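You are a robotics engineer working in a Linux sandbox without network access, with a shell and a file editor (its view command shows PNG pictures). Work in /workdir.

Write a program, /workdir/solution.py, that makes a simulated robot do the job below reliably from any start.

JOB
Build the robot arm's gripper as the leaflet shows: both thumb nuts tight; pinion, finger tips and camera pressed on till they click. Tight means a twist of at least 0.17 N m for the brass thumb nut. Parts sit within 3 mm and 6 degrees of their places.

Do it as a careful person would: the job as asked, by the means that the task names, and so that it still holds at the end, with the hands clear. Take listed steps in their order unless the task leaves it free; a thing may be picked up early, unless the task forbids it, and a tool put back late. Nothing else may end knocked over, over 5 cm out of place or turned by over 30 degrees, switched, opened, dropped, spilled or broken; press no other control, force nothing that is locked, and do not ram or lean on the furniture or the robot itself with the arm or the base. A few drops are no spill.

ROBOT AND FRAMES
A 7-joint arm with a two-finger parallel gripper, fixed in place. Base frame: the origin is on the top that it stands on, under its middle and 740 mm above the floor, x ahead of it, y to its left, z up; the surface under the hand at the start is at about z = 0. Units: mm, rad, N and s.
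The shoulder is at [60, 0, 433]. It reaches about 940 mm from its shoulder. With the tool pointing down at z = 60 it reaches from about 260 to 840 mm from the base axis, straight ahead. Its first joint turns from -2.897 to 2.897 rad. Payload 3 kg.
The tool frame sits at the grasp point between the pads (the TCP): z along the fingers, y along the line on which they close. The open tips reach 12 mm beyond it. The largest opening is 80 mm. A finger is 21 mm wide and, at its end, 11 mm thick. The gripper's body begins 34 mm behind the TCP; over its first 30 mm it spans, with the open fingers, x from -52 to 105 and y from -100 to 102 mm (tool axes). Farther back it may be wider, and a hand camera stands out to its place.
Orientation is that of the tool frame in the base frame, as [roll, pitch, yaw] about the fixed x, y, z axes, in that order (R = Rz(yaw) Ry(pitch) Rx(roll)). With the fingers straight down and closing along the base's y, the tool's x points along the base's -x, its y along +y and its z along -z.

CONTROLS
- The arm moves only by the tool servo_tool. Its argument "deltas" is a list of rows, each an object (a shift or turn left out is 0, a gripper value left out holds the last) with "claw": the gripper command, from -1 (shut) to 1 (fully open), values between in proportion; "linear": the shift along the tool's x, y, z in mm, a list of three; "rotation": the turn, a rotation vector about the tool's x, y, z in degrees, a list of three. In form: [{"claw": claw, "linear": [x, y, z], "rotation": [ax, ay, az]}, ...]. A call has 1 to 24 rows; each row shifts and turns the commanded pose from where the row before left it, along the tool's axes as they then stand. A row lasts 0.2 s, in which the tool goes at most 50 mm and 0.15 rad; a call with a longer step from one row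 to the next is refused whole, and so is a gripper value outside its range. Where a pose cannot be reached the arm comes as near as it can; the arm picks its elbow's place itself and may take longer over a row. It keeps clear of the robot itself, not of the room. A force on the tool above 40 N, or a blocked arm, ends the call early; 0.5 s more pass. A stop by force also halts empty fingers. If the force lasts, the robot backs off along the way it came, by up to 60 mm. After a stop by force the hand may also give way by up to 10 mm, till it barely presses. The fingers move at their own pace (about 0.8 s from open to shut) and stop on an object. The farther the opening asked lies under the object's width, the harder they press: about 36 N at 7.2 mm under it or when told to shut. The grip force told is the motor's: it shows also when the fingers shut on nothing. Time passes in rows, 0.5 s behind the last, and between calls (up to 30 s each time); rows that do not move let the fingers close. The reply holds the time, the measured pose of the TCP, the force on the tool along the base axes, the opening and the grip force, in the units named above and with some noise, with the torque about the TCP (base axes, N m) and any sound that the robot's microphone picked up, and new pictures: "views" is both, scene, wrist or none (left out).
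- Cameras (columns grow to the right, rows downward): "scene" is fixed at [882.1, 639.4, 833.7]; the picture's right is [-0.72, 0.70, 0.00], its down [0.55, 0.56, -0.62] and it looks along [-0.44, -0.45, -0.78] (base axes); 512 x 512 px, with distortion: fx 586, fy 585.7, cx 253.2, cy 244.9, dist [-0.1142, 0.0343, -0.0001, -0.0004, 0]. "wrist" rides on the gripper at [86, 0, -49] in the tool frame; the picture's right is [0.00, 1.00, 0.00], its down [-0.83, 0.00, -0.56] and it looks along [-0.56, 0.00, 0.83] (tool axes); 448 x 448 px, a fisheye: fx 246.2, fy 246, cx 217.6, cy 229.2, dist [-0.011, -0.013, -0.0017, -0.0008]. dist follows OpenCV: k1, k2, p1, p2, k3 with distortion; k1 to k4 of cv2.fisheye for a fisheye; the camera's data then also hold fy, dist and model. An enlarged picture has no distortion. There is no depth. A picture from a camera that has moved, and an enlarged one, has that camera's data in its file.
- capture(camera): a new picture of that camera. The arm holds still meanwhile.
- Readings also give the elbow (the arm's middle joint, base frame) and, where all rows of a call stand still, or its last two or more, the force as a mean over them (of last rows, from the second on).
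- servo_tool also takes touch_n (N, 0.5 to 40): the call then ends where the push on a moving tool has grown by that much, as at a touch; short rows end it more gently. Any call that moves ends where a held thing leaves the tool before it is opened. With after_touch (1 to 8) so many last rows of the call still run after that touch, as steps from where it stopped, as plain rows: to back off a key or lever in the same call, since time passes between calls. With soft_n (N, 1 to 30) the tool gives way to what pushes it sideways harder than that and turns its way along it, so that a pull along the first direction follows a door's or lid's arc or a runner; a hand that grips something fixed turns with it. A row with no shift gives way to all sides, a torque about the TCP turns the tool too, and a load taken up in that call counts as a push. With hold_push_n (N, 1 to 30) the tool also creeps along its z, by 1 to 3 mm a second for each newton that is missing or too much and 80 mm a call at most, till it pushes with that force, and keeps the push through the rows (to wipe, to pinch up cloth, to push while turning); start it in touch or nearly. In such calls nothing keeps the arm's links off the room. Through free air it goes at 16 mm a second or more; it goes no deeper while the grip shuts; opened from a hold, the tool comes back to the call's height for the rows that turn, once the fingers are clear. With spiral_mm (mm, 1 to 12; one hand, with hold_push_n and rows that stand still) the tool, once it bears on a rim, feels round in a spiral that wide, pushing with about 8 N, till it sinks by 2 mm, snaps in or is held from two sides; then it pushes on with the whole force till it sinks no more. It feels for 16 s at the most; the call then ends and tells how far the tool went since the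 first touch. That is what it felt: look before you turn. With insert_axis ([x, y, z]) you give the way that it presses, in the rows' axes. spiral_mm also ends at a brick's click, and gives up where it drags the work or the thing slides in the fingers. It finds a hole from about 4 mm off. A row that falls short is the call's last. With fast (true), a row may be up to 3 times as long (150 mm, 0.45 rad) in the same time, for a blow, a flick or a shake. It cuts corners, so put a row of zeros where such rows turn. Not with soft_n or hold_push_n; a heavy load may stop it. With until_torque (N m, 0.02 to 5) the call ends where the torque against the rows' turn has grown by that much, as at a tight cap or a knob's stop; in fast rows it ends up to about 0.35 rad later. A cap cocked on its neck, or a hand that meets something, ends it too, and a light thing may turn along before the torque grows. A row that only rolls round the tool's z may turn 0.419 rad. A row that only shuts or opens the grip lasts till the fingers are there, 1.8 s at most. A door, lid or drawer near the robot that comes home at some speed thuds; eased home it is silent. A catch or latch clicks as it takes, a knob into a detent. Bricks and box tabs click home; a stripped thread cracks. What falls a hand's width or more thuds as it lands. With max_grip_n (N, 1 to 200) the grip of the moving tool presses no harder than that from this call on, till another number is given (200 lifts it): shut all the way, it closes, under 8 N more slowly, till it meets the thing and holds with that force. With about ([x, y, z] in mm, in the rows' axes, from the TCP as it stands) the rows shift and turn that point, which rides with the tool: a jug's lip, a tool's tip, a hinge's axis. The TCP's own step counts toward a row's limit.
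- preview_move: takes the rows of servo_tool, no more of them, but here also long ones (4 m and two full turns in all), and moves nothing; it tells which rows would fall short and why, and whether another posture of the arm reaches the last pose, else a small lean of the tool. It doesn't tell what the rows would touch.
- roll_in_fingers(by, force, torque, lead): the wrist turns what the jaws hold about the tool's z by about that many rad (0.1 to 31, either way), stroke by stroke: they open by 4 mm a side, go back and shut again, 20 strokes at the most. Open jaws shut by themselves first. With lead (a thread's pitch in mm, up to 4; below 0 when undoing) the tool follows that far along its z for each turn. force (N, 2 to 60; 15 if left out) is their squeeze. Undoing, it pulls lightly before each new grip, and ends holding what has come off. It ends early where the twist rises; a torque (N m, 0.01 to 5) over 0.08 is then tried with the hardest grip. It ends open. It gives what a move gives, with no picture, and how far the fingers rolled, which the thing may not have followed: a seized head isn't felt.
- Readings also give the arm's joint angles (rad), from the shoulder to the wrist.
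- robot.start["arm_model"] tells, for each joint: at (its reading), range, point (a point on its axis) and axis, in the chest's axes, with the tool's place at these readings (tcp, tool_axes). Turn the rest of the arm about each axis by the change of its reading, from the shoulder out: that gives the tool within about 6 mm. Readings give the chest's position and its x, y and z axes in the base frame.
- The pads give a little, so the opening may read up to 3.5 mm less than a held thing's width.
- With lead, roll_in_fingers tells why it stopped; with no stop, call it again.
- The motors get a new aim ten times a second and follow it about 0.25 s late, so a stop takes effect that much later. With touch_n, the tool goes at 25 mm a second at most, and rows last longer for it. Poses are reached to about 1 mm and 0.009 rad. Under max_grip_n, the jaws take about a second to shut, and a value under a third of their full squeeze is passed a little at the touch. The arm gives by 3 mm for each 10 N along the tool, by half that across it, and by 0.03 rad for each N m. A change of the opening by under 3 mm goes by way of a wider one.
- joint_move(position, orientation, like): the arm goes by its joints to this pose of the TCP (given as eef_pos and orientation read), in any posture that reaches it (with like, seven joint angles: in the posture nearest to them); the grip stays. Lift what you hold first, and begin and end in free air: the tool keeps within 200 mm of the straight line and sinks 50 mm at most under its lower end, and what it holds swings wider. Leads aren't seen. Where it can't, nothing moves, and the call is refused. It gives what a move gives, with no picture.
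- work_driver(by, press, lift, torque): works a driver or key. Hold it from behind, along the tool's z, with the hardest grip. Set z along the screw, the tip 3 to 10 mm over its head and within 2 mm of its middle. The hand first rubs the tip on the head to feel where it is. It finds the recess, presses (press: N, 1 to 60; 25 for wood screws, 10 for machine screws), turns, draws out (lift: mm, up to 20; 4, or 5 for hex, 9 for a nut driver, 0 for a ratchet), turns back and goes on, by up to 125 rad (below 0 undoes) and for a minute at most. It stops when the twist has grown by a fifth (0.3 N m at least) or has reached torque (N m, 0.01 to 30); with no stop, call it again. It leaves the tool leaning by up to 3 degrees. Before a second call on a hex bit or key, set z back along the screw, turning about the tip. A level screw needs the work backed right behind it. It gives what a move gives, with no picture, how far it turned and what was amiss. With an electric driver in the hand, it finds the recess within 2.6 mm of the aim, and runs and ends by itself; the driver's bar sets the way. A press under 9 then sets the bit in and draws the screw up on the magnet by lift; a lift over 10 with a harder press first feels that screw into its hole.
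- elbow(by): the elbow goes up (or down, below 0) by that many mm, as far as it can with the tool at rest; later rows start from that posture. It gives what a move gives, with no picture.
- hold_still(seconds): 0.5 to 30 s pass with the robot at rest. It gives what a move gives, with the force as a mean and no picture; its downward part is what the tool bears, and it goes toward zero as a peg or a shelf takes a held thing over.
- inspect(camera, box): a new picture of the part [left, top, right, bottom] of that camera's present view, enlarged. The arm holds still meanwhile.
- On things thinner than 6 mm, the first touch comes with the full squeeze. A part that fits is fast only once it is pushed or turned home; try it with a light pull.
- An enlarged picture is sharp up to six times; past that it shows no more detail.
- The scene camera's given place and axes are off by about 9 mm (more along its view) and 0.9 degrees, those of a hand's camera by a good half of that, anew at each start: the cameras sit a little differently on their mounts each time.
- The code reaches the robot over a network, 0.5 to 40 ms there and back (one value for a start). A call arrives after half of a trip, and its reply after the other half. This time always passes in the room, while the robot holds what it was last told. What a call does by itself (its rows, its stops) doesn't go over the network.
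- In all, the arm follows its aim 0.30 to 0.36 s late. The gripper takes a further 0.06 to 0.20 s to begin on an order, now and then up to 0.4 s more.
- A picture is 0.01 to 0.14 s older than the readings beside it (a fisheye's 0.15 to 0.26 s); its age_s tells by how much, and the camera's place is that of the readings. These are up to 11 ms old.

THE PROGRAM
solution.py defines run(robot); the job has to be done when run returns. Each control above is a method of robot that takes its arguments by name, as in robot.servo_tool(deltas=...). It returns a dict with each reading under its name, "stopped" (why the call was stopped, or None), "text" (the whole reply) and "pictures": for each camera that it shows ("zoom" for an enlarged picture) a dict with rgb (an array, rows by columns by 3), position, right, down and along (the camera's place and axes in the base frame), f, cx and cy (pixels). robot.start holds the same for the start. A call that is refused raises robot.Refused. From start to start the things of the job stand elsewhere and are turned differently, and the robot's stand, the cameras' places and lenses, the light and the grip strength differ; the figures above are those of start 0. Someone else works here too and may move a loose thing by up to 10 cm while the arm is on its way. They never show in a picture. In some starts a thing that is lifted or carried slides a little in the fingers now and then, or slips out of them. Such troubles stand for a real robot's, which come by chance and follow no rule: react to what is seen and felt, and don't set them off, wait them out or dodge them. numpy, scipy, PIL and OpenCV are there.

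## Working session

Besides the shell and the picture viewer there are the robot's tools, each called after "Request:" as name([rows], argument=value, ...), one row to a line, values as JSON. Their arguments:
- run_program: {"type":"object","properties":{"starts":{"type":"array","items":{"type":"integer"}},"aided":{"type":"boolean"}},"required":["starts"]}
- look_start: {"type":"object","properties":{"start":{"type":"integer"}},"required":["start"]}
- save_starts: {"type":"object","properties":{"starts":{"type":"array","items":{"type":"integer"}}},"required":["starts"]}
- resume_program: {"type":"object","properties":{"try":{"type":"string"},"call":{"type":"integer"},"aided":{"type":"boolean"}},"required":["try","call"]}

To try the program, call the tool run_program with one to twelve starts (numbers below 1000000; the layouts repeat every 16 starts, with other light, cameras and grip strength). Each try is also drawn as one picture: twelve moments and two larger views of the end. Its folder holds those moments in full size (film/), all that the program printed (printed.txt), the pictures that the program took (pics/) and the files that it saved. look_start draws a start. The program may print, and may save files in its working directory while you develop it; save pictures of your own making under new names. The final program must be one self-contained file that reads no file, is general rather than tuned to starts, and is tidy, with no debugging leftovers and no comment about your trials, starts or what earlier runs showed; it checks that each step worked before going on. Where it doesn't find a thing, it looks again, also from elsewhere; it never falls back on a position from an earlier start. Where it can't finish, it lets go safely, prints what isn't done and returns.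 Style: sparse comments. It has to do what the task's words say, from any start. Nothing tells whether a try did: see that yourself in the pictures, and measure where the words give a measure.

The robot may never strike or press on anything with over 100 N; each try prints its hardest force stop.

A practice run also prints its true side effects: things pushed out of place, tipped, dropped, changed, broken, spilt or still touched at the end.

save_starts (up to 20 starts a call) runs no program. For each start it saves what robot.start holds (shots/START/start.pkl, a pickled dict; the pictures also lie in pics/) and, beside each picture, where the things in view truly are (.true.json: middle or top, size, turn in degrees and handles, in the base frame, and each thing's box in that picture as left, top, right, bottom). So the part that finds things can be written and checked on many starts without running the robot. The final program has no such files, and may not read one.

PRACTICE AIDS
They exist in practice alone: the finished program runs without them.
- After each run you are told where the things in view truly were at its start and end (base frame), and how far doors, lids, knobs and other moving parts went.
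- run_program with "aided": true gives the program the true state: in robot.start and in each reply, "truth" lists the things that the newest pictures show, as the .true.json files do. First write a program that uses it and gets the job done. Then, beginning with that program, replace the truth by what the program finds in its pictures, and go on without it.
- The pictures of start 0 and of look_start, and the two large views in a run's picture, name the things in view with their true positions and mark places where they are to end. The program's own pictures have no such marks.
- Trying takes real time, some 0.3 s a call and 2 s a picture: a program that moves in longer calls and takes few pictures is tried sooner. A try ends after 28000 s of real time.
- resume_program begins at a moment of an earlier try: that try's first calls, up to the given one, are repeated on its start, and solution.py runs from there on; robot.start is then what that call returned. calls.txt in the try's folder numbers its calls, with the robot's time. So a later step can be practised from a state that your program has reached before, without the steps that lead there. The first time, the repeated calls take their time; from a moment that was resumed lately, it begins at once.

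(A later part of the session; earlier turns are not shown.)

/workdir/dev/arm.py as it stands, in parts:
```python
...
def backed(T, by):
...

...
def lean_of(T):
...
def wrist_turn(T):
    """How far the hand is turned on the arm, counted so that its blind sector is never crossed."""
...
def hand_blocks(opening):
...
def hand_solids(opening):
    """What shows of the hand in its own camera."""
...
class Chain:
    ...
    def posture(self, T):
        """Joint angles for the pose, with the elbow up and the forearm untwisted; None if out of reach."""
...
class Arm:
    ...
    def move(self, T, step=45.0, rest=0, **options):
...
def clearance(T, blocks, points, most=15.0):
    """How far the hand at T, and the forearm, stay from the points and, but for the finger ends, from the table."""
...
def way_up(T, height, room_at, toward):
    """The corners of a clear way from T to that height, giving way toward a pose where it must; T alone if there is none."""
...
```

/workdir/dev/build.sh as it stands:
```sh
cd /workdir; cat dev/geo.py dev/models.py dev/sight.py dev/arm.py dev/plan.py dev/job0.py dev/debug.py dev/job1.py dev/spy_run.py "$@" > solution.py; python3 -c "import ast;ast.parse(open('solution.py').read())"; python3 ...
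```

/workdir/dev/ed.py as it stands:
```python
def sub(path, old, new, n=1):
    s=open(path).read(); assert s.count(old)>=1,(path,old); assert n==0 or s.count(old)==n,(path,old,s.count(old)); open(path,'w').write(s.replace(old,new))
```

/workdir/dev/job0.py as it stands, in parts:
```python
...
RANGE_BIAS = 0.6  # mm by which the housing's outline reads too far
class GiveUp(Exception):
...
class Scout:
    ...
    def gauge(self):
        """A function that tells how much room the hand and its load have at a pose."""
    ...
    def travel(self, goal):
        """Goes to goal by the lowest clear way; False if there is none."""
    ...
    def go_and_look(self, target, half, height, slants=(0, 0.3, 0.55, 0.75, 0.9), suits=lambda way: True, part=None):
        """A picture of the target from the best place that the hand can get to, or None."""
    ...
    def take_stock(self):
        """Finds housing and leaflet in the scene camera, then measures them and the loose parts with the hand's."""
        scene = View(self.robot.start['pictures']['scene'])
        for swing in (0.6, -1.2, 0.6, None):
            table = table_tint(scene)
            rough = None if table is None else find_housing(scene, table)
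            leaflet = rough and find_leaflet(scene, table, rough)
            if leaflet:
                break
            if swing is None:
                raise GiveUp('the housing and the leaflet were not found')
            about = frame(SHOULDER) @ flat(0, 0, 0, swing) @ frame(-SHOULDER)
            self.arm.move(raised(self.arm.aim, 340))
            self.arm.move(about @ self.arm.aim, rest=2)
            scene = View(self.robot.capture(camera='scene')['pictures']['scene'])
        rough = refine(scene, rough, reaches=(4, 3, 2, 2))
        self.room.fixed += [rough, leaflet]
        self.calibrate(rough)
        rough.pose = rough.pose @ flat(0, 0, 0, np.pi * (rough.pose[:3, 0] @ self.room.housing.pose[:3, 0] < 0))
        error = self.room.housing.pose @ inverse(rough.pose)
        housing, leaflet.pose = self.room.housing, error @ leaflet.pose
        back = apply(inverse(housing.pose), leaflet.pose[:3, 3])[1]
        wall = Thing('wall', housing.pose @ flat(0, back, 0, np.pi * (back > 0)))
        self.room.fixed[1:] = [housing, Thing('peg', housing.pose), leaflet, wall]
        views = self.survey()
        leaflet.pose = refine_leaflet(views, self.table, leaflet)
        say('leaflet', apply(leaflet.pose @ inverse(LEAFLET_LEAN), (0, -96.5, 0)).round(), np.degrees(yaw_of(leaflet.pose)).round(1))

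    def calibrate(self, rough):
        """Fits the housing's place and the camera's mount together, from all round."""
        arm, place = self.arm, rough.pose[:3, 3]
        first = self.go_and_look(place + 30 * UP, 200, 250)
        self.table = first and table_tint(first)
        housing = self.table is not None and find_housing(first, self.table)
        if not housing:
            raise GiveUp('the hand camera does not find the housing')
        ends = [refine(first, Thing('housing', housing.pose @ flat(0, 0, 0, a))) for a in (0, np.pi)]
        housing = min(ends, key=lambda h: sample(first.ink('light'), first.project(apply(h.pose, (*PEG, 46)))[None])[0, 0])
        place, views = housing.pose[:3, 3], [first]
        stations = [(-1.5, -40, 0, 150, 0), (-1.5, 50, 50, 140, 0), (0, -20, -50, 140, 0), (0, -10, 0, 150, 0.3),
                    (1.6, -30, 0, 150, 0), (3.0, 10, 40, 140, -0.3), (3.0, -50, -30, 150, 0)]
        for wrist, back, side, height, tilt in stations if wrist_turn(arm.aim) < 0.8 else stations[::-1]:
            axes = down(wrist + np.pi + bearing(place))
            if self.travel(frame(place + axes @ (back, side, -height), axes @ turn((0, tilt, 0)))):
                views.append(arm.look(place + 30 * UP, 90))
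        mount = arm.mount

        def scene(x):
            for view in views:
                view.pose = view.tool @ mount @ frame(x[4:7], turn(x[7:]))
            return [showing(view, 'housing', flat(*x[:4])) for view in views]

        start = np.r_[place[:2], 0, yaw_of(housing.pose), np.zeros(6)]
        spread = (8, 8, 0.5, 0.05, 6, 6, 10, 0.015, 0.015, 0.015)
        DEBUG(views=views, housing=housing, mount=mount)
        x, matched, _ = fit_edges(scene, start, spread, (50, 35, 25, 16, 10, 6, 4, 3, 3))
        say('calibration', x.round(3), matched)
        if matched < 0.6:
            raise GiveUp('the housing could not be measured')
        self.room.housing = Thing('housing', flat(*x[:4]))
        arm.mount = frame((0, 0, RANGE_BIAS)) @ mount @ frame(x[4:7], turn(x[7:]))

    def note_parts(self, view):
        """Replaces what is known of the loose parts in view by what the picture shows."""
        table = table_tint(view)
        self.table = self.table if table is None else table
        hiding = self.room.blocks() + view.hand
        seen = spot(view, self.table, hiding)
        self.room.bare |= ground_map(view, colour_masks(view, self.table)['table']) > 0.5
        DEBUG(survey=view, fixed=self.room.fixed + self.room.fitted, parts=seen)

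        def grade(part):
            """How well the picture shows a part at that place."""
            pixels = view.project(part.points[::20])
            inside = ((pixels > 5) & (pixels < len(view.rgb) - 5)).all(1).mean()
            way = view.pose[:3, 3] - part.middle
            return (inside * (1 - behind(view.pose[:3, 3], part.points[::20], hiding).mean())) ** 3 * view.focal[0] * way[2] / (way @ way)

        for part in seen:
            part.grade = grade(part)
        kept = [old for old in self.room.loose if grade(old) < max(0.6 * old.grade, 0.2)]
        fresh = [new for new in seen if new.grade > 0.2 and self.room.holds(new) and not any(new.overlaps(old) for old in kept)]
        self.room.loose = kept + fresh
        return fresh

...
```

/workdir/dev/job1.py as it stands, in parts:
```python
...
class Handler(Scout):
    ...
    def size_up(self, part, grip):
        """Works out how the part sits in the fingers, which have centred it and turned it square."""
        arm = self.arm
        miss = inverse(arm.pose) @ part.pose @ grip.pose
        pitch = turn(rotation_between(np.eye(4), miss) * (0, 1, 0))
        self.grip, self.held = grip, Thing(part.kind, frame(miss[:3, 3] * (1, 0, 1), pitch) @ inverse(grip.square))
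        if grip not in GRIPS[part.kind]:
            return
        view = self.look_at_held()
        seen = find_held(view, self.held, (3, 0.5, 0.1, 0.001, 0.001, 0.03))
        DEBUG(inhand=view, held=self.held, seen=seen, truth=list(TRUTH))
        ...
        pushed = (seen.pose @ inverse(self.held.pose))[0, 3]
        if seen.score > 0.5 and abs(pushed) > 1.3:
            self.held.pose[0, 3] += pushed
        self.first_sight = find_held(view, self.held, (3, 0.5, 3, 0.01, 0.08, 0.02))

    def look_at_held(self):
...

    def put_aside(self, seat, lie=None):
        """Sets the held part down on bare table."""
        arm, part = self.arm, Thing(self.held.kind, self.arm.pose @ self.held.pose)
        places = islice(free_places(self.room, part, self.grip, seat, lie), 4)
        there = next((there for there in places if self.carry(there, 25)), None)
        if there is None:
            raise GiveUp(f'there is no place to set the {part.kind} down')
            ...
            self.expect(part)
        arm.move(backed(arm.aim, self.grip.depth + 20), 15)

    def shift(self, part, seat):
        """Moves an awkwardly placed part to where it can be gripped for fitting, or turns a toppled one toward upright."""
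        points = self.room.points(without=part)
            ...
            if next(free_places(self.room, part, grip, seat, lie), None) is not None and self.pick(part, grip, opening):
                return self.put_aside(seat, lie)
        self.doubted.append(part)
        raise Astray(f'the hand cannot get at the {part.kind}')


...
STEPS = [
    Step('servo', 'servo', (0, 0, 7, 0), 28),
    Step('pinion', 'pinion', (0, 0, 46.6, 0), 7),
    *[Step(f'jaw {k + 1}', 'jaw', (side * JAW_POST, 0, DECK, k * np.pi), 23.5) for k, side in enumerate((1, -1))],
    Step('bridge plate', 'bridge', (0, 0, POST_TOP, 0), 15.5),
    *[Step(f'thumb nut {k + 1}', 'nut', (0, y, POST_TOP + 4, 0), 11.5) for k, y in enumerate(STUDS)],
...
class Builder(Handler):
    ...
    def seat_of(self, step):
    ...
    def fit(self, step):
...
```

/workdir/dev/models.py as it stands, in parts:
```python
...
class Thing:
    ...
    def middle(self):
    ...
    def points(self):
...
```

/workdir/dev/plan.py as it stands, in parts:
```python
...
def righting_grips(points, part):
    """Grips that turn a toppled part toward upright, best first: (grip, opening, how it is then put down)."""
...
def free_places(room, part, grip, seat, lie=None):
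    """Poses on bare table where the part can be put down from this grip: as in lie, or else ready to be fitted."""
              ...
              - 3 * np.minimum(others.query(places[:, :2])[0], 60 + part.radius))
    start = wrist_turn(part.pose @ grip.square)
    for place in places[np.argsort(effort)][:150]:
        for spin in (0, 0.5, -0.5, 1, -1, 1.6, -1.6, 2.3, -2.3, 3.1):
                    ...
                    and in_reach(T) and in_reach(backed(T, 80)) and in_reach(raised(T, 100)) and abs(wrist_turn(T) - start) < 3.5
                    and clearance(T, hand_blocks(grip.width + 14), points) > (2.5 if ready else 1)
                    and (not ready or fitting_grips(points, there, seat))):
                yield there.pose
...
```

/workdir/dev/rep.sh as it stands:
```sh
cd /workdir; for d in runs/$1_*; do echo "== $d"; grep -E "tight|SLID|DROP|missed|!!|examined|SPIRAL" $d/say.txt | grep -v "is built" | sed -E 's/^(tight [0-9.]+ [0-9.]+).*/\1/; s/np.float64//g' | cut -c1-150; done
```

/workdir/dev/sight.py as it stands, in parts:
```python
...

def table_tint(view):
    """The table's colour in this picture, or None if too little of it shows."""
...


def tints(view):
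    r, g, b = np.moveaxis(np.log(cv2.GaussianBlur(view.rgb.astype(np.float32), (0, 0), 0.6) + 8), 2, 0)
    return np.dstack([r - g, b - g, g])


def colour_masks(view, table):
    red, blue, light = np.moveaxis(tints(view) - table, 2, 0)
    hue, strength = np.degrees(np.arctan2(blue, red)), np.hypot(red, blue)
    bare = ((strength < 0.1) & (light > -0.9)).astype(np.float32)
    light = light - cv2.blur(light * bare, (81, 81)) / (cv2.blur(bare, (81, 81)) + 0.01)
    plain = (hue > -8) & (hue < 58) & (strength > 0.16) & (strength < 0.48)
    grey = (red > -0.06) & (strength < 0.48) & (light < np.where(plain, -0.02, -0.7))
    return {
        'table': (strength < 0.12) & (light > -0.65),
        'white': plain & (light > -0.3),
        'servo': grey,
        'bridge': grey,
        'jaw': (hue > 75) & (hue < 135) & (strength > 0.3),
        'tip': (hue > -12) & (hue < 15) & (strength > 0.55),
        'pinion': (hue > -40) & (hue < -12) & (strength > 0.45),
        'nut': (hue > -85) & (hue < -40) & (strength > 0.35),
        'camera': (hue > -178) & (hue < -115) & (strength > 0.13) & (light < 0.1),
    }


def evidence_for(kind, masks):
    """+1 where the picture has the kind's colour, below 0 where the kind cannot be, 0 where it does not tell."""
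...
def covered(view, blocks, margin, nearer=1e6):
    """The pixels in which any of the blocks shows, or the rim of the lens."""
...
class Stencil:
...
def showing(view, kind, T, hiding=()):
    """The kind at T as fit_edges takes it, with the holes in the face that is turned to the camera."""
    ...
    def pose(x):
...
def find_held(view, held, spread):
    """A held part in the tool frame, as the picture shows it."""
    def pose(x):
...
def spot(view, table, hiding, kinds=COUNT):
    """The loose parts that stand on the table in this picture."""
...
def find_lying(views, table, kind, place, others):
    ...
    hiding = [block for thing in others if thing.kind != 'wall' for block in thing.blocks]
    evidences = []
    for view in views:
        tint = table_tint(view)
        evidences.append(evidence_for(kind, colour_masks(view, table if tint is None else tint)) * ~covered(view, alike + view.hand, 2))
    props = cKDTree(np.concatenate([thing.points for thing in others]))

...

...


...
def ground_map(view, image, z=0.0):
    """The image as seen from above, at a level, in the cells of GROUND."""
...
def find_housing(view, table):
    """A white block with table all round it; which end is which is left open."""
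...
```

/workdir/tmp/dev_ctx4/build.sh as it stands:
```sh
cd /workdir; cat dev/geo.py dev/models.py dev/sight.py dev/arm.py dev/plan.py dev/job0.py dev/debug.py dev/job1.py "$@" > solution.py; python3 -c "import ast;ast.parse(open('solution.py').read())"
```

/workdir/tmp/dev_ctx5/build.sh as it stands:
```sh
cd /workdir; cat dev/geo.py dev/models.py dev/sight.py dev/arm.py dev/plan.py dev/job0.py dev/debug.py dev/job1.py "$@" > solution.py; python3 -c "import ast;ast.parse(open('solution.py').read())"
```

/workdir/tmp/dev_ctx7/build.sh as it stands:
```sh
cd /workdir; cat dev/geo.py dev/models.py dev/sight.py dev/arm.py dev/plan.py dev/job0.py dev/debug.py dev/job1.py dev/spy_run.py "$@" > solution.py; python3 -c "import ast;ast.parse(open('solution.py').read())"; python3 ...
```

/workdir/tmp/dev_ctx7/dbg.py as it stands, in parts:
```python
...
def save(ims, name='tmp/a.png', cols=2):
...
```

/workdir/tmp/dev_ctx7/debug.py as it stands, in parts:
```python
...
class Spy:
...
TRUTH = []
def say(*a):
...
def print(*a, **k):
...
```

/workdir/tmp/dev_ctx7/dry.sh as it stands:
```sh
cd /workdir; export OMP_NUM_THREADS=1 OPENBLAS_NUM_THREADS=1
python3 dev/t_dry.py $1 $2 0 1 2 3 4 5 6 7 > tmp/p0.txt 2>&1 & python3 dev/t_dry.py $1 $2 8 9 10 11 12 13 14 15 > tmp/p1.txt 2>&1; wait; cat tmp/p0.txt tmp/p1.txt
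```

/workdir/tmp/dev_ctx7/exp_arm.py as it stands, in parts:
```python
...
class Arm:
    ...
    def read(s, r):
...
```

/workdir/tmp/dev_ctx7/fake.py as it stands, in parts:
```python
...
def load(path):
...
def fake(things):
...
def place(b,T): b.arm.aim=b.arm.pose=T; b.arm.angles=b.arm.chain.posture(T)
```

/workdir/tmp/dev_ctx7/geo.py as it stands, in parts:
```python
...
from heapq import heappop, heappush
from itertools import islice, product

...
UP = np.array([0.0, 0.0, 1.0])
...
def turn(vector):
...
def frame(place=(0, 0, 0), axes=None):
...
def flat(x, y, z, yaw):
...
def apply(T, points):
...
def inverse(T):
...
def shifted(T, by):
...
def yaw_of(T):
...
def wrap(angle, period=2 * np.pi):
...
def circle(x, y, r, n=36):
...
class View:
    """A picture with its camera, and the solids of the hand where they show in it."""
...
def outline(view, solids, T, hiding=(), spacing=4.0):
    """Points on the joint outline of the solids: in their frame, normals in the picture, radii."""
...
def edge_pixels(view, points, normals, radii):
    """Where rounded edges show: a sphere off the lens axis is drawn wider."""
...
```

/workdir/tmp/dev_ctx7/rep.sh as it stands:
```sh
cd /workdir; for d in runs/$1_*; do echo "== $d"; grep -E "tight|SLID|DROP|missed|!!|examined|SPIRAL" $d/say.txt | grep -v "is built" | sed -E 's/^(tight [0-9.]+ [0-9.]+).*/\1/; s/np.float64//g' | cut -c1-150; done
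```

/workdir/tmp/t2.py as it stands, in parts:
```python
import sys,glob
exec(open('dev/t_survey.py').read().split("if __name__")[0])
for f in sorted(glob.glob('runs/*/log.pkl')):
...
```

View /workdir/tmp/a.png

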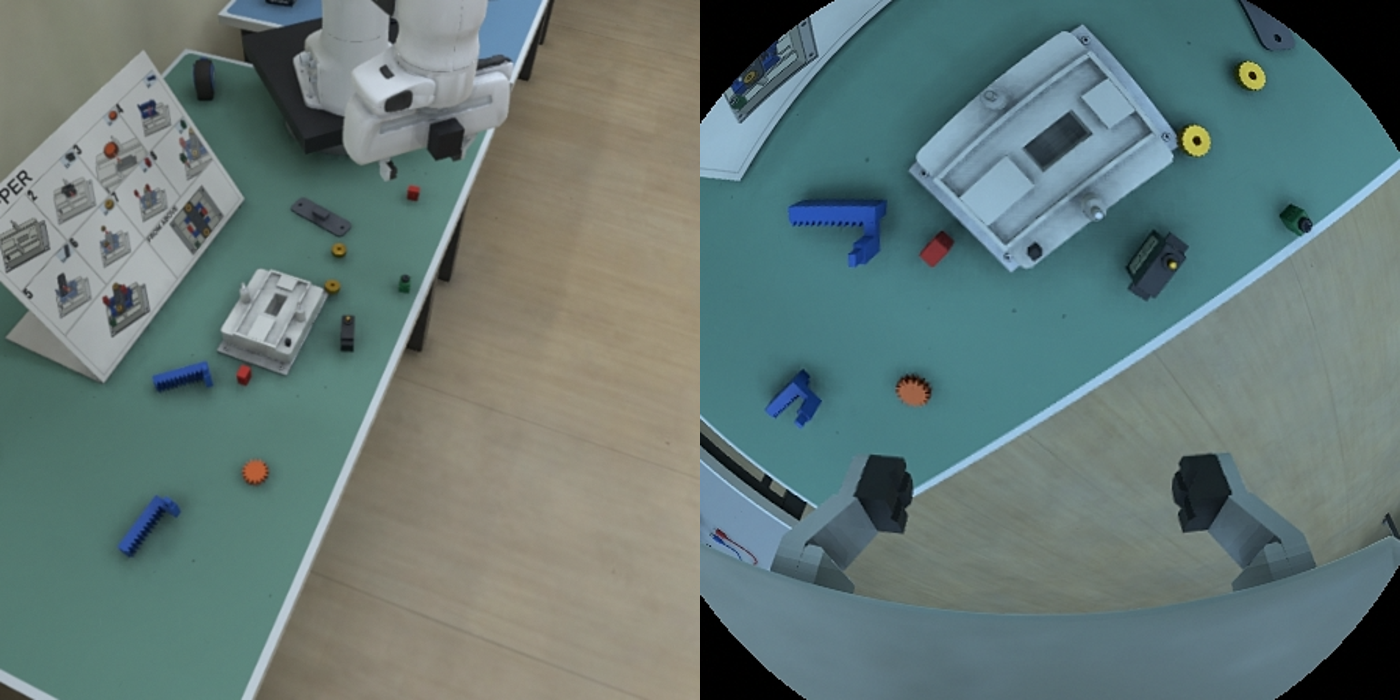

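```bash
cd /workdir; cat > tmp/t3.py <<'E'
exec(open('dev/fake.py').read())
import glob
from PIL import Image
def vw(p):
    d=json.load(open(p[:-4]+'.json')); d['rgb']=np.array(Image.open(p).convert('RGB')); return View(d)
def greenest(view):
    t=tints(view)[::3,::3].reshape(-1,3)
    t=t[t[:,2]>3.7]
    edges=np.linspace(-1,1,51)
    share=cv2.blur(np.histogram2d(t[:,0],t[:,1],[edges,edges])[0],(3,3))*9/len(t)
    i,j=np.nonzero(share>0.04)
    k=np.argmin(i+j)
    return np.array([edges[i[k]]+.02,edges[j[k]]+.02,0])
def shift(view,tint,spreads=(0.12,0.09,0.09)):
    all_tints= tints(view)[::3, ::3].reshape(-1, 3)
    for spread in spreads:
        near = all_tints[(np.linalg.norm((all_tints - tint)[:, :2], axis=1) < spread) & (all_tints[:, 2] > 3.7)]
        if len(near) < 0.03 * len(all_tints): return None
        tint = np.median(near, 0)
    return tint
if __name__=='__main__':
  res={}
  for cam in ('scene','wrist'):
    fs=sorted(glob.glob(f'shots/*/pics/000_{cam}.png'))+sorted(glob.glob(f'runs/04[56]*/pics/00[03]_{cam}.png'))
    T=[]
    for f in fs:
        v=vw(f); a=table_tint(v); b=shift(v,greenest(v))
        if b is not None: T.append(b)
        if a is None or b is None or np.abs(a-b)[:2].max()>.03: print(f,a,b)
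    T=np.array(T); print(cam,len(fs),T.mean(0),T.std(0),T.min(0),T.max(0))
E
python3 tmp/t3.py
```

```text
scene 94 [-0.3  -0.08  4.94] [0.04 0.04 0.1 ] [-0.38 -0.15  4.72] [-0.22  0.02  5.28]
runs/046_start67/pics/000_wrist.png None [-0.49  0.04  4.84]
runs/046_start67/pics/003_wrist.png None [-0.49  0.04  4.85]
wrist 110 [-0.3  -0.08  4.88] [0.05 0.04 0.12] [-0.49 -0.15  4.45] [-0.21  0.04  5.15]
```

```bash
cd /workdir; cat > tmp/t4.py <<'E'
exec(open('dev/fake.py').read())
def view_of(d):
    v=View(d['picture']); v.pose=d['pose']; v.tool=d['tool']; v.width=d['width']
    v.hand=[(s,v.tool) for s in hand_solids(d['width'])]; return v
recs=list(load('runs/046_start73/log.pkl'))
ex=[d for d in recs if 'examine' in d][-1]
b=fake([Thing(*t) for t in ex['others']])
for d in recs:
    if 'survey' in d:
        v=view_of(d['survey']); b.room.bare|=ground_map(v,colour_masks(v,ex['table'])['table'])>.5
part=Thing(*[d for d in recs if 'close' in d][-1]['part'])
seat=b.seat_of(STEPS[0])
pts=b.room.points()
for n,(grip,opening,lie) in enumerate(islice(righting_grips(pts,part),4)):
    print(grip.note)
    b.grip=grip; b.held=Thing('servo',inverse(grip.square)); b.arm.width=39.5
    for there in islice(free_places(b.room,part,grip,seat,lie),6):
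        place(b,shifted(backed(part.pose@grip.pose,15),5*UP))
        goal=shifted(there@inverse(b.held.pose),25*UP)
        room_at=b.gauge()
        print('  ',goal[:3,3],lean_of(goal),round(wrist_turn(goal),2),room_at(goal),b.arm.chain.posture(goal),len(way_up(goal,110,room_at,b.arm.aim)),b.travel(goal))
E
python3 tmp/t4.py
```

```text
(np.float64(0.66), 'lean', np.float64(0.2), 'left', np.float64(0.47))
   [192.35 282.05  44.07] [-0.61 -0.66  0.  ] 1.26 0.0 [ 1.96  0.76 -0.43  2.47 -0.56  0.68 -0.29] 2 False
   [217.35 282.05  44.07] [-0.61 -0.66  0.  ] 1.34 0.0 [ 1.93  0.78 -0.47  2.46 -0.59  0.66 -0.31] 2 False
(np.float64(0.83), 'lean', np.float64(0.01), 'left', np.float64(0.67))
   [193.27 281.18  43.98] [-0.61 -0.66  0.  ] 1.27 0.0 [ 1.96  0.76 -0.43  2.47 -0.56  0.68 -0.29] 2 False
   [222.06 283.65  43.98] [-0.85 -0.29  0.  ] 0.85 15.0 [ 1.59  0.76 -0.27  2.31 -0.34  0.91 -0.26] 2 True
(np.float64(0.91), 'lean', np.float64(0.3), 'left', np.float64(0.72))
   [645.04  39.72  43.33] [-0.52 -0.18  0.  ] -1.31 13.178913295973098 [ 0.65  0.96 -0.5   1.96 -0.46  0.33  2.02] 2 True
   [674.75 209.47  43.33] [ 0.55 -0.01  0.  ] 1.23 9.66879193407488 [-0.17  1.04  0.46  1.74  0.42  0.39 -1.87] 2 True
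   [645.04  14.72  43.33] [-0.52 -0.18  0.  ] -1.27 15.0 [ 0.63  0.96 -0.52  1.98 -0.46  0.29  2.  ] 2 True
   [670.04 214.72  43.33] [-0.52 -0.18  0.  ] -1.58 11.775063649519582 None 2 True
   [345.04 139.72  43.33] [-0.52 -0.18  0.  ] -1.7 15.0 [ 1.56  0.83 -0.61  2.69  0.24  0.11  2.04] 2 False
   [265.46 251.49  43.33] [-0.05  0.55  0.  ] 2.35 15.0 [ 0.47  0.62  0.26  2.52  0.34  0.49 -2.86] 2 True
(np.float64(1.06), 'lean', np.float64(0.2), 'left', np.float64(0.87))
   [190.18 283.99  43.73] [-0.61 -0.66  0.  ] 1.26 0.0 [ 1.97  0.76 -0.43  2.47 -0.56  0.69 -0.29] 2 False
   [215.18 283.99  43.73] [-0.61 -0.66  0.  ] 1.33 0.0 [ 1.94  0.78 -0.46  2.46 -0.59  0.66 -0.31] 2 False
```

```bash
cd /workdir; sed -n 4,26p runs/046_start65/say.txt | cut -c1-170; grep -A14 "== camera" runs/046_start75/say.txt | cut -c1-170; cat > tmp/t5.py <<'E'
import sys
exec(open('dev/t_survey.py').read().split("if __name__")[0])
ims=[]
def dr(v,kind,T):
    im=v.rgb.copy()
    for solids,ink in showing(v,kind,T)[2]:
        p,n,r=outline(v,solids,T)
        for q in edge_pixels(v,apply(T,p),n,r) if len(p) else []: cv2.circle(im,tuple(map(int,q)),1,(255,0,255),-1)
    return cv2.resize(im,(448,448))
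for path,kind,sel in (('runs/046_start65/log.pkl','servo',slice(0,4)),('runs/046_start75/log.pkl','camera',slice(0,4))):
    for d in [d for d in load(path) if 'inhand' in d and d['held'][0]==kind][sel]:
        v=view_of(d['inhand']); ims.append(dr(v,kind,v.tool@d['held'][1]))
from PIL import Image
W=Image.new('RGB',(448*4,448*2))
for i,im in enumerate(ims): W.paste(Image.fromarray(im),(i%4*448,i//4*448))
W.save('tmp/a.png')
E
python3 tmp/t5.py
```

```text
== servo 41.0
located servo [629.1 197.9] 114 0.85 0.97
close [-0.5 -0. ] -0.006 0.84
down 57.7 [182.    0.1  43.4] F [1.1 0.  0.1] w 34.4
held [-0.2  0.   0.6] [-0.3 -0.   0. ] 0.75 w 18.7 20.0 ('true', array([ 0. , -0.3,  0.1]), 0)
slide [-0.2  0.1  4.2] [ 0.    -0.098  0.   ] 6.8 0.53 0.64 ('true', array([ 0.7, -0.1, -0.2]), 0) SLID
in 75.0 [-17.2  -0.4  76.4] F [0.8 1.  0.2] w 18.7 stopped in row 6: the force on the tool changed by
pressed, left 22.0 76.8 [-17.4  -0.6  76.3] F [0.8 1.2 3.9] w 18.7
pressed 10, left 22.0 80.0 [-17.4  -0.5  76.3] F [0.9 0.3 8.9] w 18.7
slide [ 0.  0. -0.] [ 0. -0.  0.] 0.0 0.53 0.63 ('true', array([ 2.2, -0.4, -3.3]), 6) 
in 88.9 [-17.9  -0.2  76.5] F [0.2 0.  0.5] w 18.7 stopped in row 6: the force on the tool changed by
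pressed, left 22.1 90.8 [-17.9  -0.   76.4] F [-0.3 -0.7  4. ] w 18.7
pressed 10, left 22.1 93.9 [-17.8   0.1  76.4] F [ 0.4 -0.4  8.9] w 18.7
slide [ 0.  0. -0.] [ 0. -0.  0.] 0.0 0.53 0.62 ('true', array([ 2.4, -0.6, -4. ]), 6) 
in 102.9 [-18.1   0.5  76.4] F [-0.7 -0.2  1. ] w 18.7 stopped in row 5: the force on the tool changed by
pressed, left 21.9 104.8 [-17.8   0.3  76.2] F [-0.6 -0.2  3.9] w 18.7
pressed 10, left 21.9 107.9 [-17.7   0.4  76.2] F [ 0.2 -0.1  8.9] w 18.7
!! Servo: it does not go in.
set down 118.7 [ 66.8 134.9  45.7] F [ 1.1 -0.3  0.7] w 18.7 stopped in row 14: the force on the tool changed b
examined servo [523.2 325.1  23.1] up [0. 0. 1.] low -0.0 0.67 3 [('servo', [523.0, 325.0, 23.0], 179.0, 0)]
close [-0.2 -0.2] -0.001 0.95
down 153.5 [ 65.6 135.7  43.2] F [0.5 0.4 0.5] w 33.8
held [-0.4  0.   0.4] [-0.3  0.   0. ] 0.97 w 19.0 20.0 ('true', array([-0.1, -0.2,  0.1]), 0)
== camera 809.0
located camera [386.8 220.3] 9 0.63 0.98
close [-0.4 -0.4] -0.001 0.75
down 824.7 [-113.3   30.3   25.9] F [-0.8 -0.3  0.4] w 32.4
held [ 0.4  0.  -1.2] [ 0.5 -0.3  0. ] 0.82 w 16.7 18.0 ('true', array([-0.7, -0.1, -0.1]), 0)
slide [-0.  0. -0.] [ 0. -0.  0.] 0.0 0.85 0.68 ('true', array([-0.6, -0.2,  0.2]), 1) 
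!! Camera: it has slid in the fingers.
set down 843.1 [ 75.7 136.1  26. ] F [ 0.4  0.7 -0.5] w 16.7 stopped in row 13: the force on the tool changed b
located camera [575.2 325.8] 1 0.73 1.0
close [-0.5 -0.9] 0.008 0.75
down 860.3 [ 74.8 134.8  27.7] F [-0.9 -0.1  0.3] w 31.9
held [0.2 0.  0.7] [ 0.2 -0.2  0. ] 0.77 w 16.7 18.0 ('true', array([-1.1, -0.5, -0.1]), 0)
slide [0. 0. 0.] [0. 0. 0.] 0.0 0.81 0.68 ('true', array([-1. ,  0. , -0.3]), 0) 
in 875.0 [49.6 49.  73.7] F [-0.2  0.8  1.5] w 16.7 stopped in row 4: the force on the tool changed by
pressed, left 11.6 876.9 [50.  49.1 73.6] F [-0.9 -0.   4.1] w 16.7
```

View /workdir/tmp/a.png

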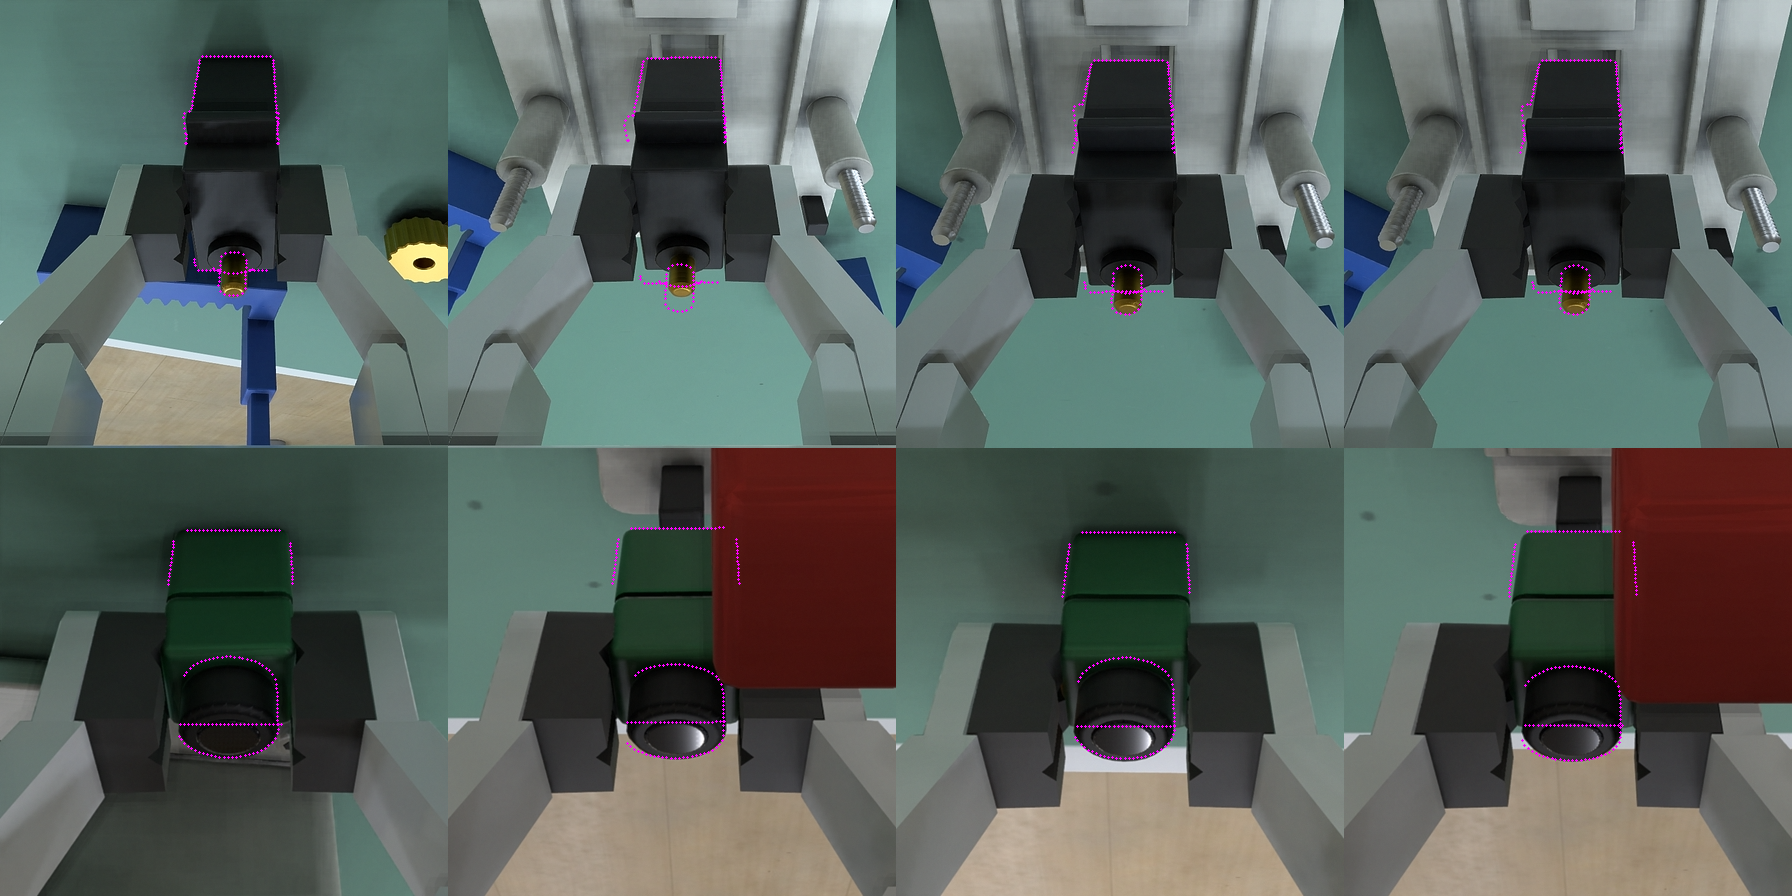

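```bash
cd /workdir; python3 - <<'E'
exec(open('dev/ed.py').read())
s=open('dev/sight.py').read()
a=s.index('def table_tint'); b=s.index('def colour_masks')
s=s[:a]+'''def tints(view):
    r, g, b = np.moveaxis(np.log(cv2.GaussianBlur(view.rgb.astype(np.float32), (0, 0), 0.6) + 8), 2, 0)
    return np.dstack([r - g, b - g, g])


def table_tint(view, guess=None):
    """The table's colour in this picture: the one near the guess, or else that of the greenest large area."""
    seen = tints(view)[::3, ::3].reshape(-1, 3)
    lit = seen[seen[:, 2] > 3.7]
    if guess is None:
        share = cv2.blur(np.histogram2d(*lit.T[:2], 50, [(-1, 1)] * 2)[0], (3, 3)) * 9 / len(seen)
        guess = np.r_[min(np.argwhere(share >= min(share.max(), 0.04)), key=sum) * 0.04 - 0.98, 4.9]
    tint = guess
    for spread in (0.12, 0.09, 0.09):
        near = lit[np.linalg.norm((lit - tint)[:, :2], axis=1) < spread]
        if len(near) < 0.03 * len(seen):
            return guess
        tint = np.median(near, 0)
    return tint


'''+s[b:]
open('dev/sight.py','w').write(s)
sub('dev/sight.py','''    evidences = []
    for view in views:
        tint = table_tint(view)
        evidences.append(evidence_for(kind, colour_masks(view, table if tint is None else tint)) * ~covered(view, alike + view.hand, 2))
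''','''    evidences = [evidence_for(kind, colour_masks(view, table_tint(view, table))) * ~covered(view, alike + view.hand, 2)
                 for view in views]
''')
sub('dev/job0.py','''            rough = None if table is None else find_housing(scene, table)
''','''            rough = find_housing(scene, table)
''')
sub('dev/job0.py','''        table = table_tint(view)
        self.table = self.table if table is None else table
''','''        self.table = table_tint(view, self.table)
''')
sub('dev/job0.py','''        self.calibrate(rough)
''','''        if not any(self.calibrate(rough, *where) for where in ((250, (0, 0.3, 0.55)), (280, (0.3, 0.55)), (210, (0.55, 0.3)))):
            raise GiveUp('the housing could not be measured')
''')
sub('dev/job0.py','''    def calibrate(self, rough):
        """Fits the housing's place and the camera's mount together, from all round."""
        arm, place = self.arm, rough.pose[:3, 3]
        first = self.go_and_look(place + 30 * UP, 200, 250)
        self.table = first and table_tint(first)
        housing = self.table is not None and find_housing(first, self.table)
        if not housing:
            raise GiveUp('the hand camera does not find the housing')
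''','''    def calibrate(self, rough, height, slants):
        """Fits the housing's place and the camera's mount together, from all round; False if that fails."""
        arm = self.arm
        first = self.go_and_look(rough.pose[:3, 3] + 30 * UP, 200, height, slants)
        self.table = first and table_tint(first)
        housing = first and find_housing(first, self.table)
        if not housing:
            return False
''')
sub('dev/job0.py','''        if matched < 0.6:
            raise GiveUp('the housing could not be measured')
        self.room.housing = Thing('housing', flat(*x[:4]))
        arm.mount = frame((0, 0, RANGE_BIAS)) @ mount @ frame(x[4:7], turn(x[7:]))
''','''        if matched < 0.6:
            return False
        self.room.housing = Thing('housing', flat(*x[:4]))
        arm.mount = frame((0, 0, RANGE_BIAS)) @ mount @ frame(x[4:7], turn(x[7:]))
        return True
''')
sub('dev/job0.py','''        for wrist, back, side, height, tilt in stations if''','''        for wrist, back, side, above, tilt in stations if''')
sub('dev/job0.py','''(back, side, -height)''','''(back, side, -above)''')
sub('dev/job1.py','''        self.first_sight = find_held(view, self.held, (3, 0.5, 3, 0.01, 0.08, 0.02))
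''','''        self.first_sight = max(find_held(view, self.held, (3, 0.5, 3, 0.01, 0.08, 0.02)), seen, key=lambda fit: fit.score)
''')
sub('dev/job1.py','''    def put_aside(self, seat, lie=None):
        """Sets the held part down on bare table."""
        arm, part = self.arm, Thing(self.held.kind, self.arm.pose @ self.held.pose)
        places = islice(free_places(self.room, part, self.grip, seat, lie), 4)
''','''    def put_aside(self, seat, lie=None, last_resort=()):
        """Sets the held part down on bare table."""
        arm, part = self.arm, Thing(self.held.kind, self.arm.pose @ self.held.pose)
        places = chain(islice(free_places(self.room, part, self.grip, seat, lie), 8), last_resort)
''')
sub('dev/job1.py','''                return self.put_aside(seat, lie)
''','''                self.failed_grips.append(part.pose @ grip.pose)
                return self.put_aside(seat, lie, [part.pose])
''')
sub('dev/geo.py','import islice, product','import chain, islice, product')
sub('dev/plan.py','''                    and clearance(T, hand_blocks(grip.width + 14), points) > (2.5 if ready else 1)
''','''                    and all(clearance(shifted(T, z * UP), blocks, points) > (2.5 if ready or z else 1) for z in (0, 25, 60))
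''')
sub('dev/plan.py','''    start = wrist_turn(part.pose @ grip.square)
''','''    start, blocks = wrist_turn(part.pose @ grip.square), hand_blocks(grip.width + 14)
''')
E
grep -n "failed_grips" dev/job1.py; python3 tmp/t4.py
```

```text
13:        self.failed_grips = []
18:        if any(np.allclose(part.pose @ grip.pose, T, atol=(0.1, 0.1, 0.1, 3)) for T in self.failed_grips):
36:            self.failed_grips.append(T)
139:                self.failed_grips.append(part.pose @ grip.pose)
(np.float64(0.66), 'lean', np.float64(0.2), 'left', np.float64(0.47))
   [196.67 284.86  44.07] [-0.85 -0.29  0.  ] 0.77 15.0 [ 1.61  0.75 -0.24  2.32 -0.31  0.92 -0.23] 2 True
   [221.67 284.86  44.07] [-0.85 -0.29  0.  ] 0.84 15.0 [ 1.58  0.76 -0.26  2.3  -0.34  0.92 -0.26] 2 True
(np.float64(0.83), 'lean', np.float64(0.01), 'left', np.float64(0.67))
   [197.06 283.65  43.98] [-0.85 -0.29  0.  ] 0.78 15.0 [ 1.62  0.75 -0.24  2.32 -0.31  0.92 -0.23] 2 True
   [222.06 283.65  43.98] [-0.85 -0.29  0.  ] 0.85 15.0 [ 1.59  0.76 -0.27  2.31 -0.34  0.91 -0.26] 2 True
(np.float64(0.91), 'lean', np.float64(0.3), 'left', np.float64(0.72))
   [645.04  39.72  43.33] [-0.52 -0.18  0.  ] -1.31 13.178913295973098 [ 0.65  0.96 -0.5   1.96 -0.46  0.33  2.02] 2 True
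   [674.75 209.47  43.33] [ 0.55 -0.01  0.  ] 1.23 9.66879193407488 [-0.17  1.04  0.46  1.74  0.42  0.39 -1.87] 2 True
   [645.04  14.72  43.33] [-0.52 -0.18  0.  ] -1.27 15.0 [ 0.63  0.96 -0.52  1.98 -0.46  0.29  2.  ] 2 True
   [670.04 214.72  43.33] [-0.52 -0.18  0.  ] -1.58 11.775063649519582 None 2 True
   [345.04 139.72  43.33] [-0.52 -0.18  0.  ] -1.7 15.0 [ 1.56  0.83 -0.61  2.69  0.24  0.11  2.04] 2 False
   [265.46 251.49  43.33] [-0.05  0.55  0.  ] 2.35 15.0 [ 0.47  0.62  0.26  2.52  0.34  0.49 -2.86] 2 True
(np.float64(1.06), 'lean', np.float64(0.2), 'left', np.float64(0.87))
   [195.69 287.59  43.73] [-0.85 -0.29  0.  ] 0.77 15.0 [ 1.62  0.75 -0.24  2.31 -0.31  0.93 -0.23] 2 True
   [220.69 287.59  43.73] [-0.85 -0.29  0.  ] 0.84 15.0 [ 1.59  0.76 -0.26  2.3  -0.33  0.92 -0.26] 2 True
```

```bash
cd /workdir; python3 - <<'E'
exec(open('dev/ed.py').read())
sub('dev/job1.py','''                self.failed_grips.append(part.pose @ grip.pose)
                return self.put_aside(seat, lie, [part.pose])
        self.doubted.append(part)
''','''                if self.put_aside(seat, lie, [part.pose]) is part.pose:
                    self.failed_grips.append(part.pose @ grip.pose)
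                return
        self.doubted.append(part)
        self.failed_grips.clear()
''')
sub('dev/job1.py','''"""Sets the held part down on bare table."""''','''"""Sets the held part down on bare table, and tells where."""''')
sub('dev/job1.py','''        arm.move(backed(arm.aim, self.grip.depth + 20), 15)

    def shift''','''        arm.move(backed(arm.aim, self.grip.depth + 20), 15)
        return there

    def shift''')
E
cat > tmp/t6.py <<'E'
exec(open('tmp/t3.py').read().split("if __name__")[0])
bad=0
for cam in ('scene','wrist'):
    for f in sorted(glob.glob(f'shots/*/pics/000_{cam}.png'))+sorted(glob.glob(f'runs/04[56]*/pics/00[03]_{cam}.png')):
        v=vw(f); a=table_tint(v); b=shift(v,greenest(v))
        if np.abs(a-b)[:2].max()>.02: print(f,a,b)
v=vw('runs/046_start67/pics/003_wrist.png'); t=table_tint(v); h=find_housing(v,t); print(t,h.pose[:3,3],h.score)
v.hand=[]
print([(p.kind,p.middle.round(),round(p.score,2)) for p in spot(v,t,h.blocks)])
E
python3 tmp/t6.py; sh dev/dry.sh 0.35 1; sh dev/build.sh; rm -f runs/04[56]*/log.pkl.bak
```

```text
[-0.49  0.04  4.85] [ 418.81 -290.23    0.  ] 0.8098181016297809
[('nut', array([ 330., -148.,    7.]), 0.84), ('jaw', array([ 475., -447.,   28.]), 0.68), ('camera', array([434., -82.,  14.]), 0.64), ('tip', array([ 494., -363.,   12.]), 0.63), ('jaw', array([ 666., -545.,   28.]), 0.62), ('nut', array([ 395., -186.,    7.]), 0.61), ('servo', array([ 489., -203.,   23.]), 0.53), ('pinion', array([ 637., -398.,    6.]), 0.51)]
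0 1 ok 7 g15 ser pin jaw jaw* jaw bri* bri nut nut tip* tip tip cam
1 1 ok 6 g15 ser pin jaw jaw bri nut* nut nut tip tip* tip cam
2 1 ok 5 g15 ser* ser pin jaw jaw bri nut nut tip tip cam
3 1 ok 6 g15 ser* ser pin jaw jaw* jaw bri* bri nut nut tip tip* tip cam
4 1 ok 8 g15 tip* ser pin jaw jaw* jaw bri nut nut tip tip cam
5 1 ok 11 g15 tip* ser pin jaw jaw bri* bri nut nut tip tip cam* cam
6 1 ok 7 g15 ser* ser pin jaw jaw* jaw bri nut nut tip* tip tip cam
7 1 ok 8 g15 ser pin jaw jaw* jaw bri* bri nut nut tip tip* tip cam
8 1 ok 8 g15 ser* ser pin jaw jaw* jaw bri nut* nut nut tip tip cam
9 1 ok 5 g15 ser pin jaw jaw* jaw bri nut nut tip tip cam
10 1 ok 8 g15 ser pin jaw jaw* jaw bri* bri nut nut tip tip* tip cam* cam
11 1 ok 6 g15 ser pin jaw* jaw jaw* jaw bri* bri nut nut tip tip cam
12 1 ok 5 g15 ser pin jaw jaw bri* bri nut nut tip tip cam
13 1 ok 7 g15 ser pin jaw* jaw jaw* jaw bri nut nut* nut tip tip cam* cam
14 1 ok 6 g15 ser pin jaw jaw bri* bri nut nut tip tip* tip cam
15 1 ok 9 g15 ser pin jaw* jaw jaw* jaw bri nut nut* nut tip* tip tip* tip cam* cam
```

```bash
cd /workdir; ls runs/046_start64; cat > dev/spy_run.py <<'E'


_run = run
def run(robot):
    _run(Spy(robot))
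_withdraw = Builder.withdraw
def withdraw(self):
    _withdraw(self)
    if len(self.room.fitted) == 10 and TRUTH:
        self.robot.capture(camera='wrist')
        out = []
        for part in self.room.fitted:
            t = min(TRUTH, key=lambda t: np.linalg.norm(np.array(t['centre']) - part.middle))
            d = np.array(t['centre']) - part.middle
            if np.linalg.norm(d) < 10:
                a = np.degrees(wrap(np.radians(t['yaw']) - yaw_of(part.pose), np.pi / 2)) if part.kind not in ('nut', 'pinion') else 0
                out.append(f"{part.kind[:3]} {np.linalg.norm(d):.1f}/{abs(a):.0f}/{t.get('tilt')}")
        say('FINAL', *out)
Builder.withdraw = withdraw
E
sed -i 's/tight|SLID|DROP|missed|!!|examined|SPIRAL/FINAL|tight|DROP|missed|!!|examined/' dev/rep.sh; cat > dev/rep.py <<'E'
import sys,glob,re
for d in sorted(glob.glob(f'runs/{sys.argv[1]}_*')):
    L=open(d+'/say.txt').read().split('\n')
    ev=[]
    for l in L:
        if l.startswith('tight'): ev.append('T'+l.split()[1])
        elif l.startswith('DROPPED'): ev.append('DROP')
        elif l.startswith('missed'): ev.append('MISS')
        elif l.startswith('SPIRAL'): ev.append('sp')
        elif l.startswith('brisk'): ev.append('b')
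        elif l.endswith('SLID'): ev.append('slid')
        elif l.startswith('examined'):
            m=re.search(r'up \[(.*?)\]',l); ev.append('ex:'+l.split()[1][:3]+(f'({float(m[1].split()[2]):.1f})' if m else '-'))
        elif l.startswith('!!') and 'slipped' not in l and 'is built' not in l: ev.append('<'+l[3:60]+'>')
        elif l.startswith('FINAL'):
            v=re.findall(r'(\w+) ([\d.]+)/(\d+)/(\d+)',l); w=max(v,key=lambda x:float(x[1])); ev.append(f'| n{len(v)} worst {w[0]} {w[1]}mm yaw{max(int(x[2]) for x in v)} tilt{max(int(x[3]) for x in v)}')
    print(d.split('start')[1],*ev)
E
sh dev/build.sh; rm runs/045*/log.pkl
```

```text
calls.txt
film
film.png
log.pkl
pics
printed.txt
say.txt
solution.py
spy.txt
```

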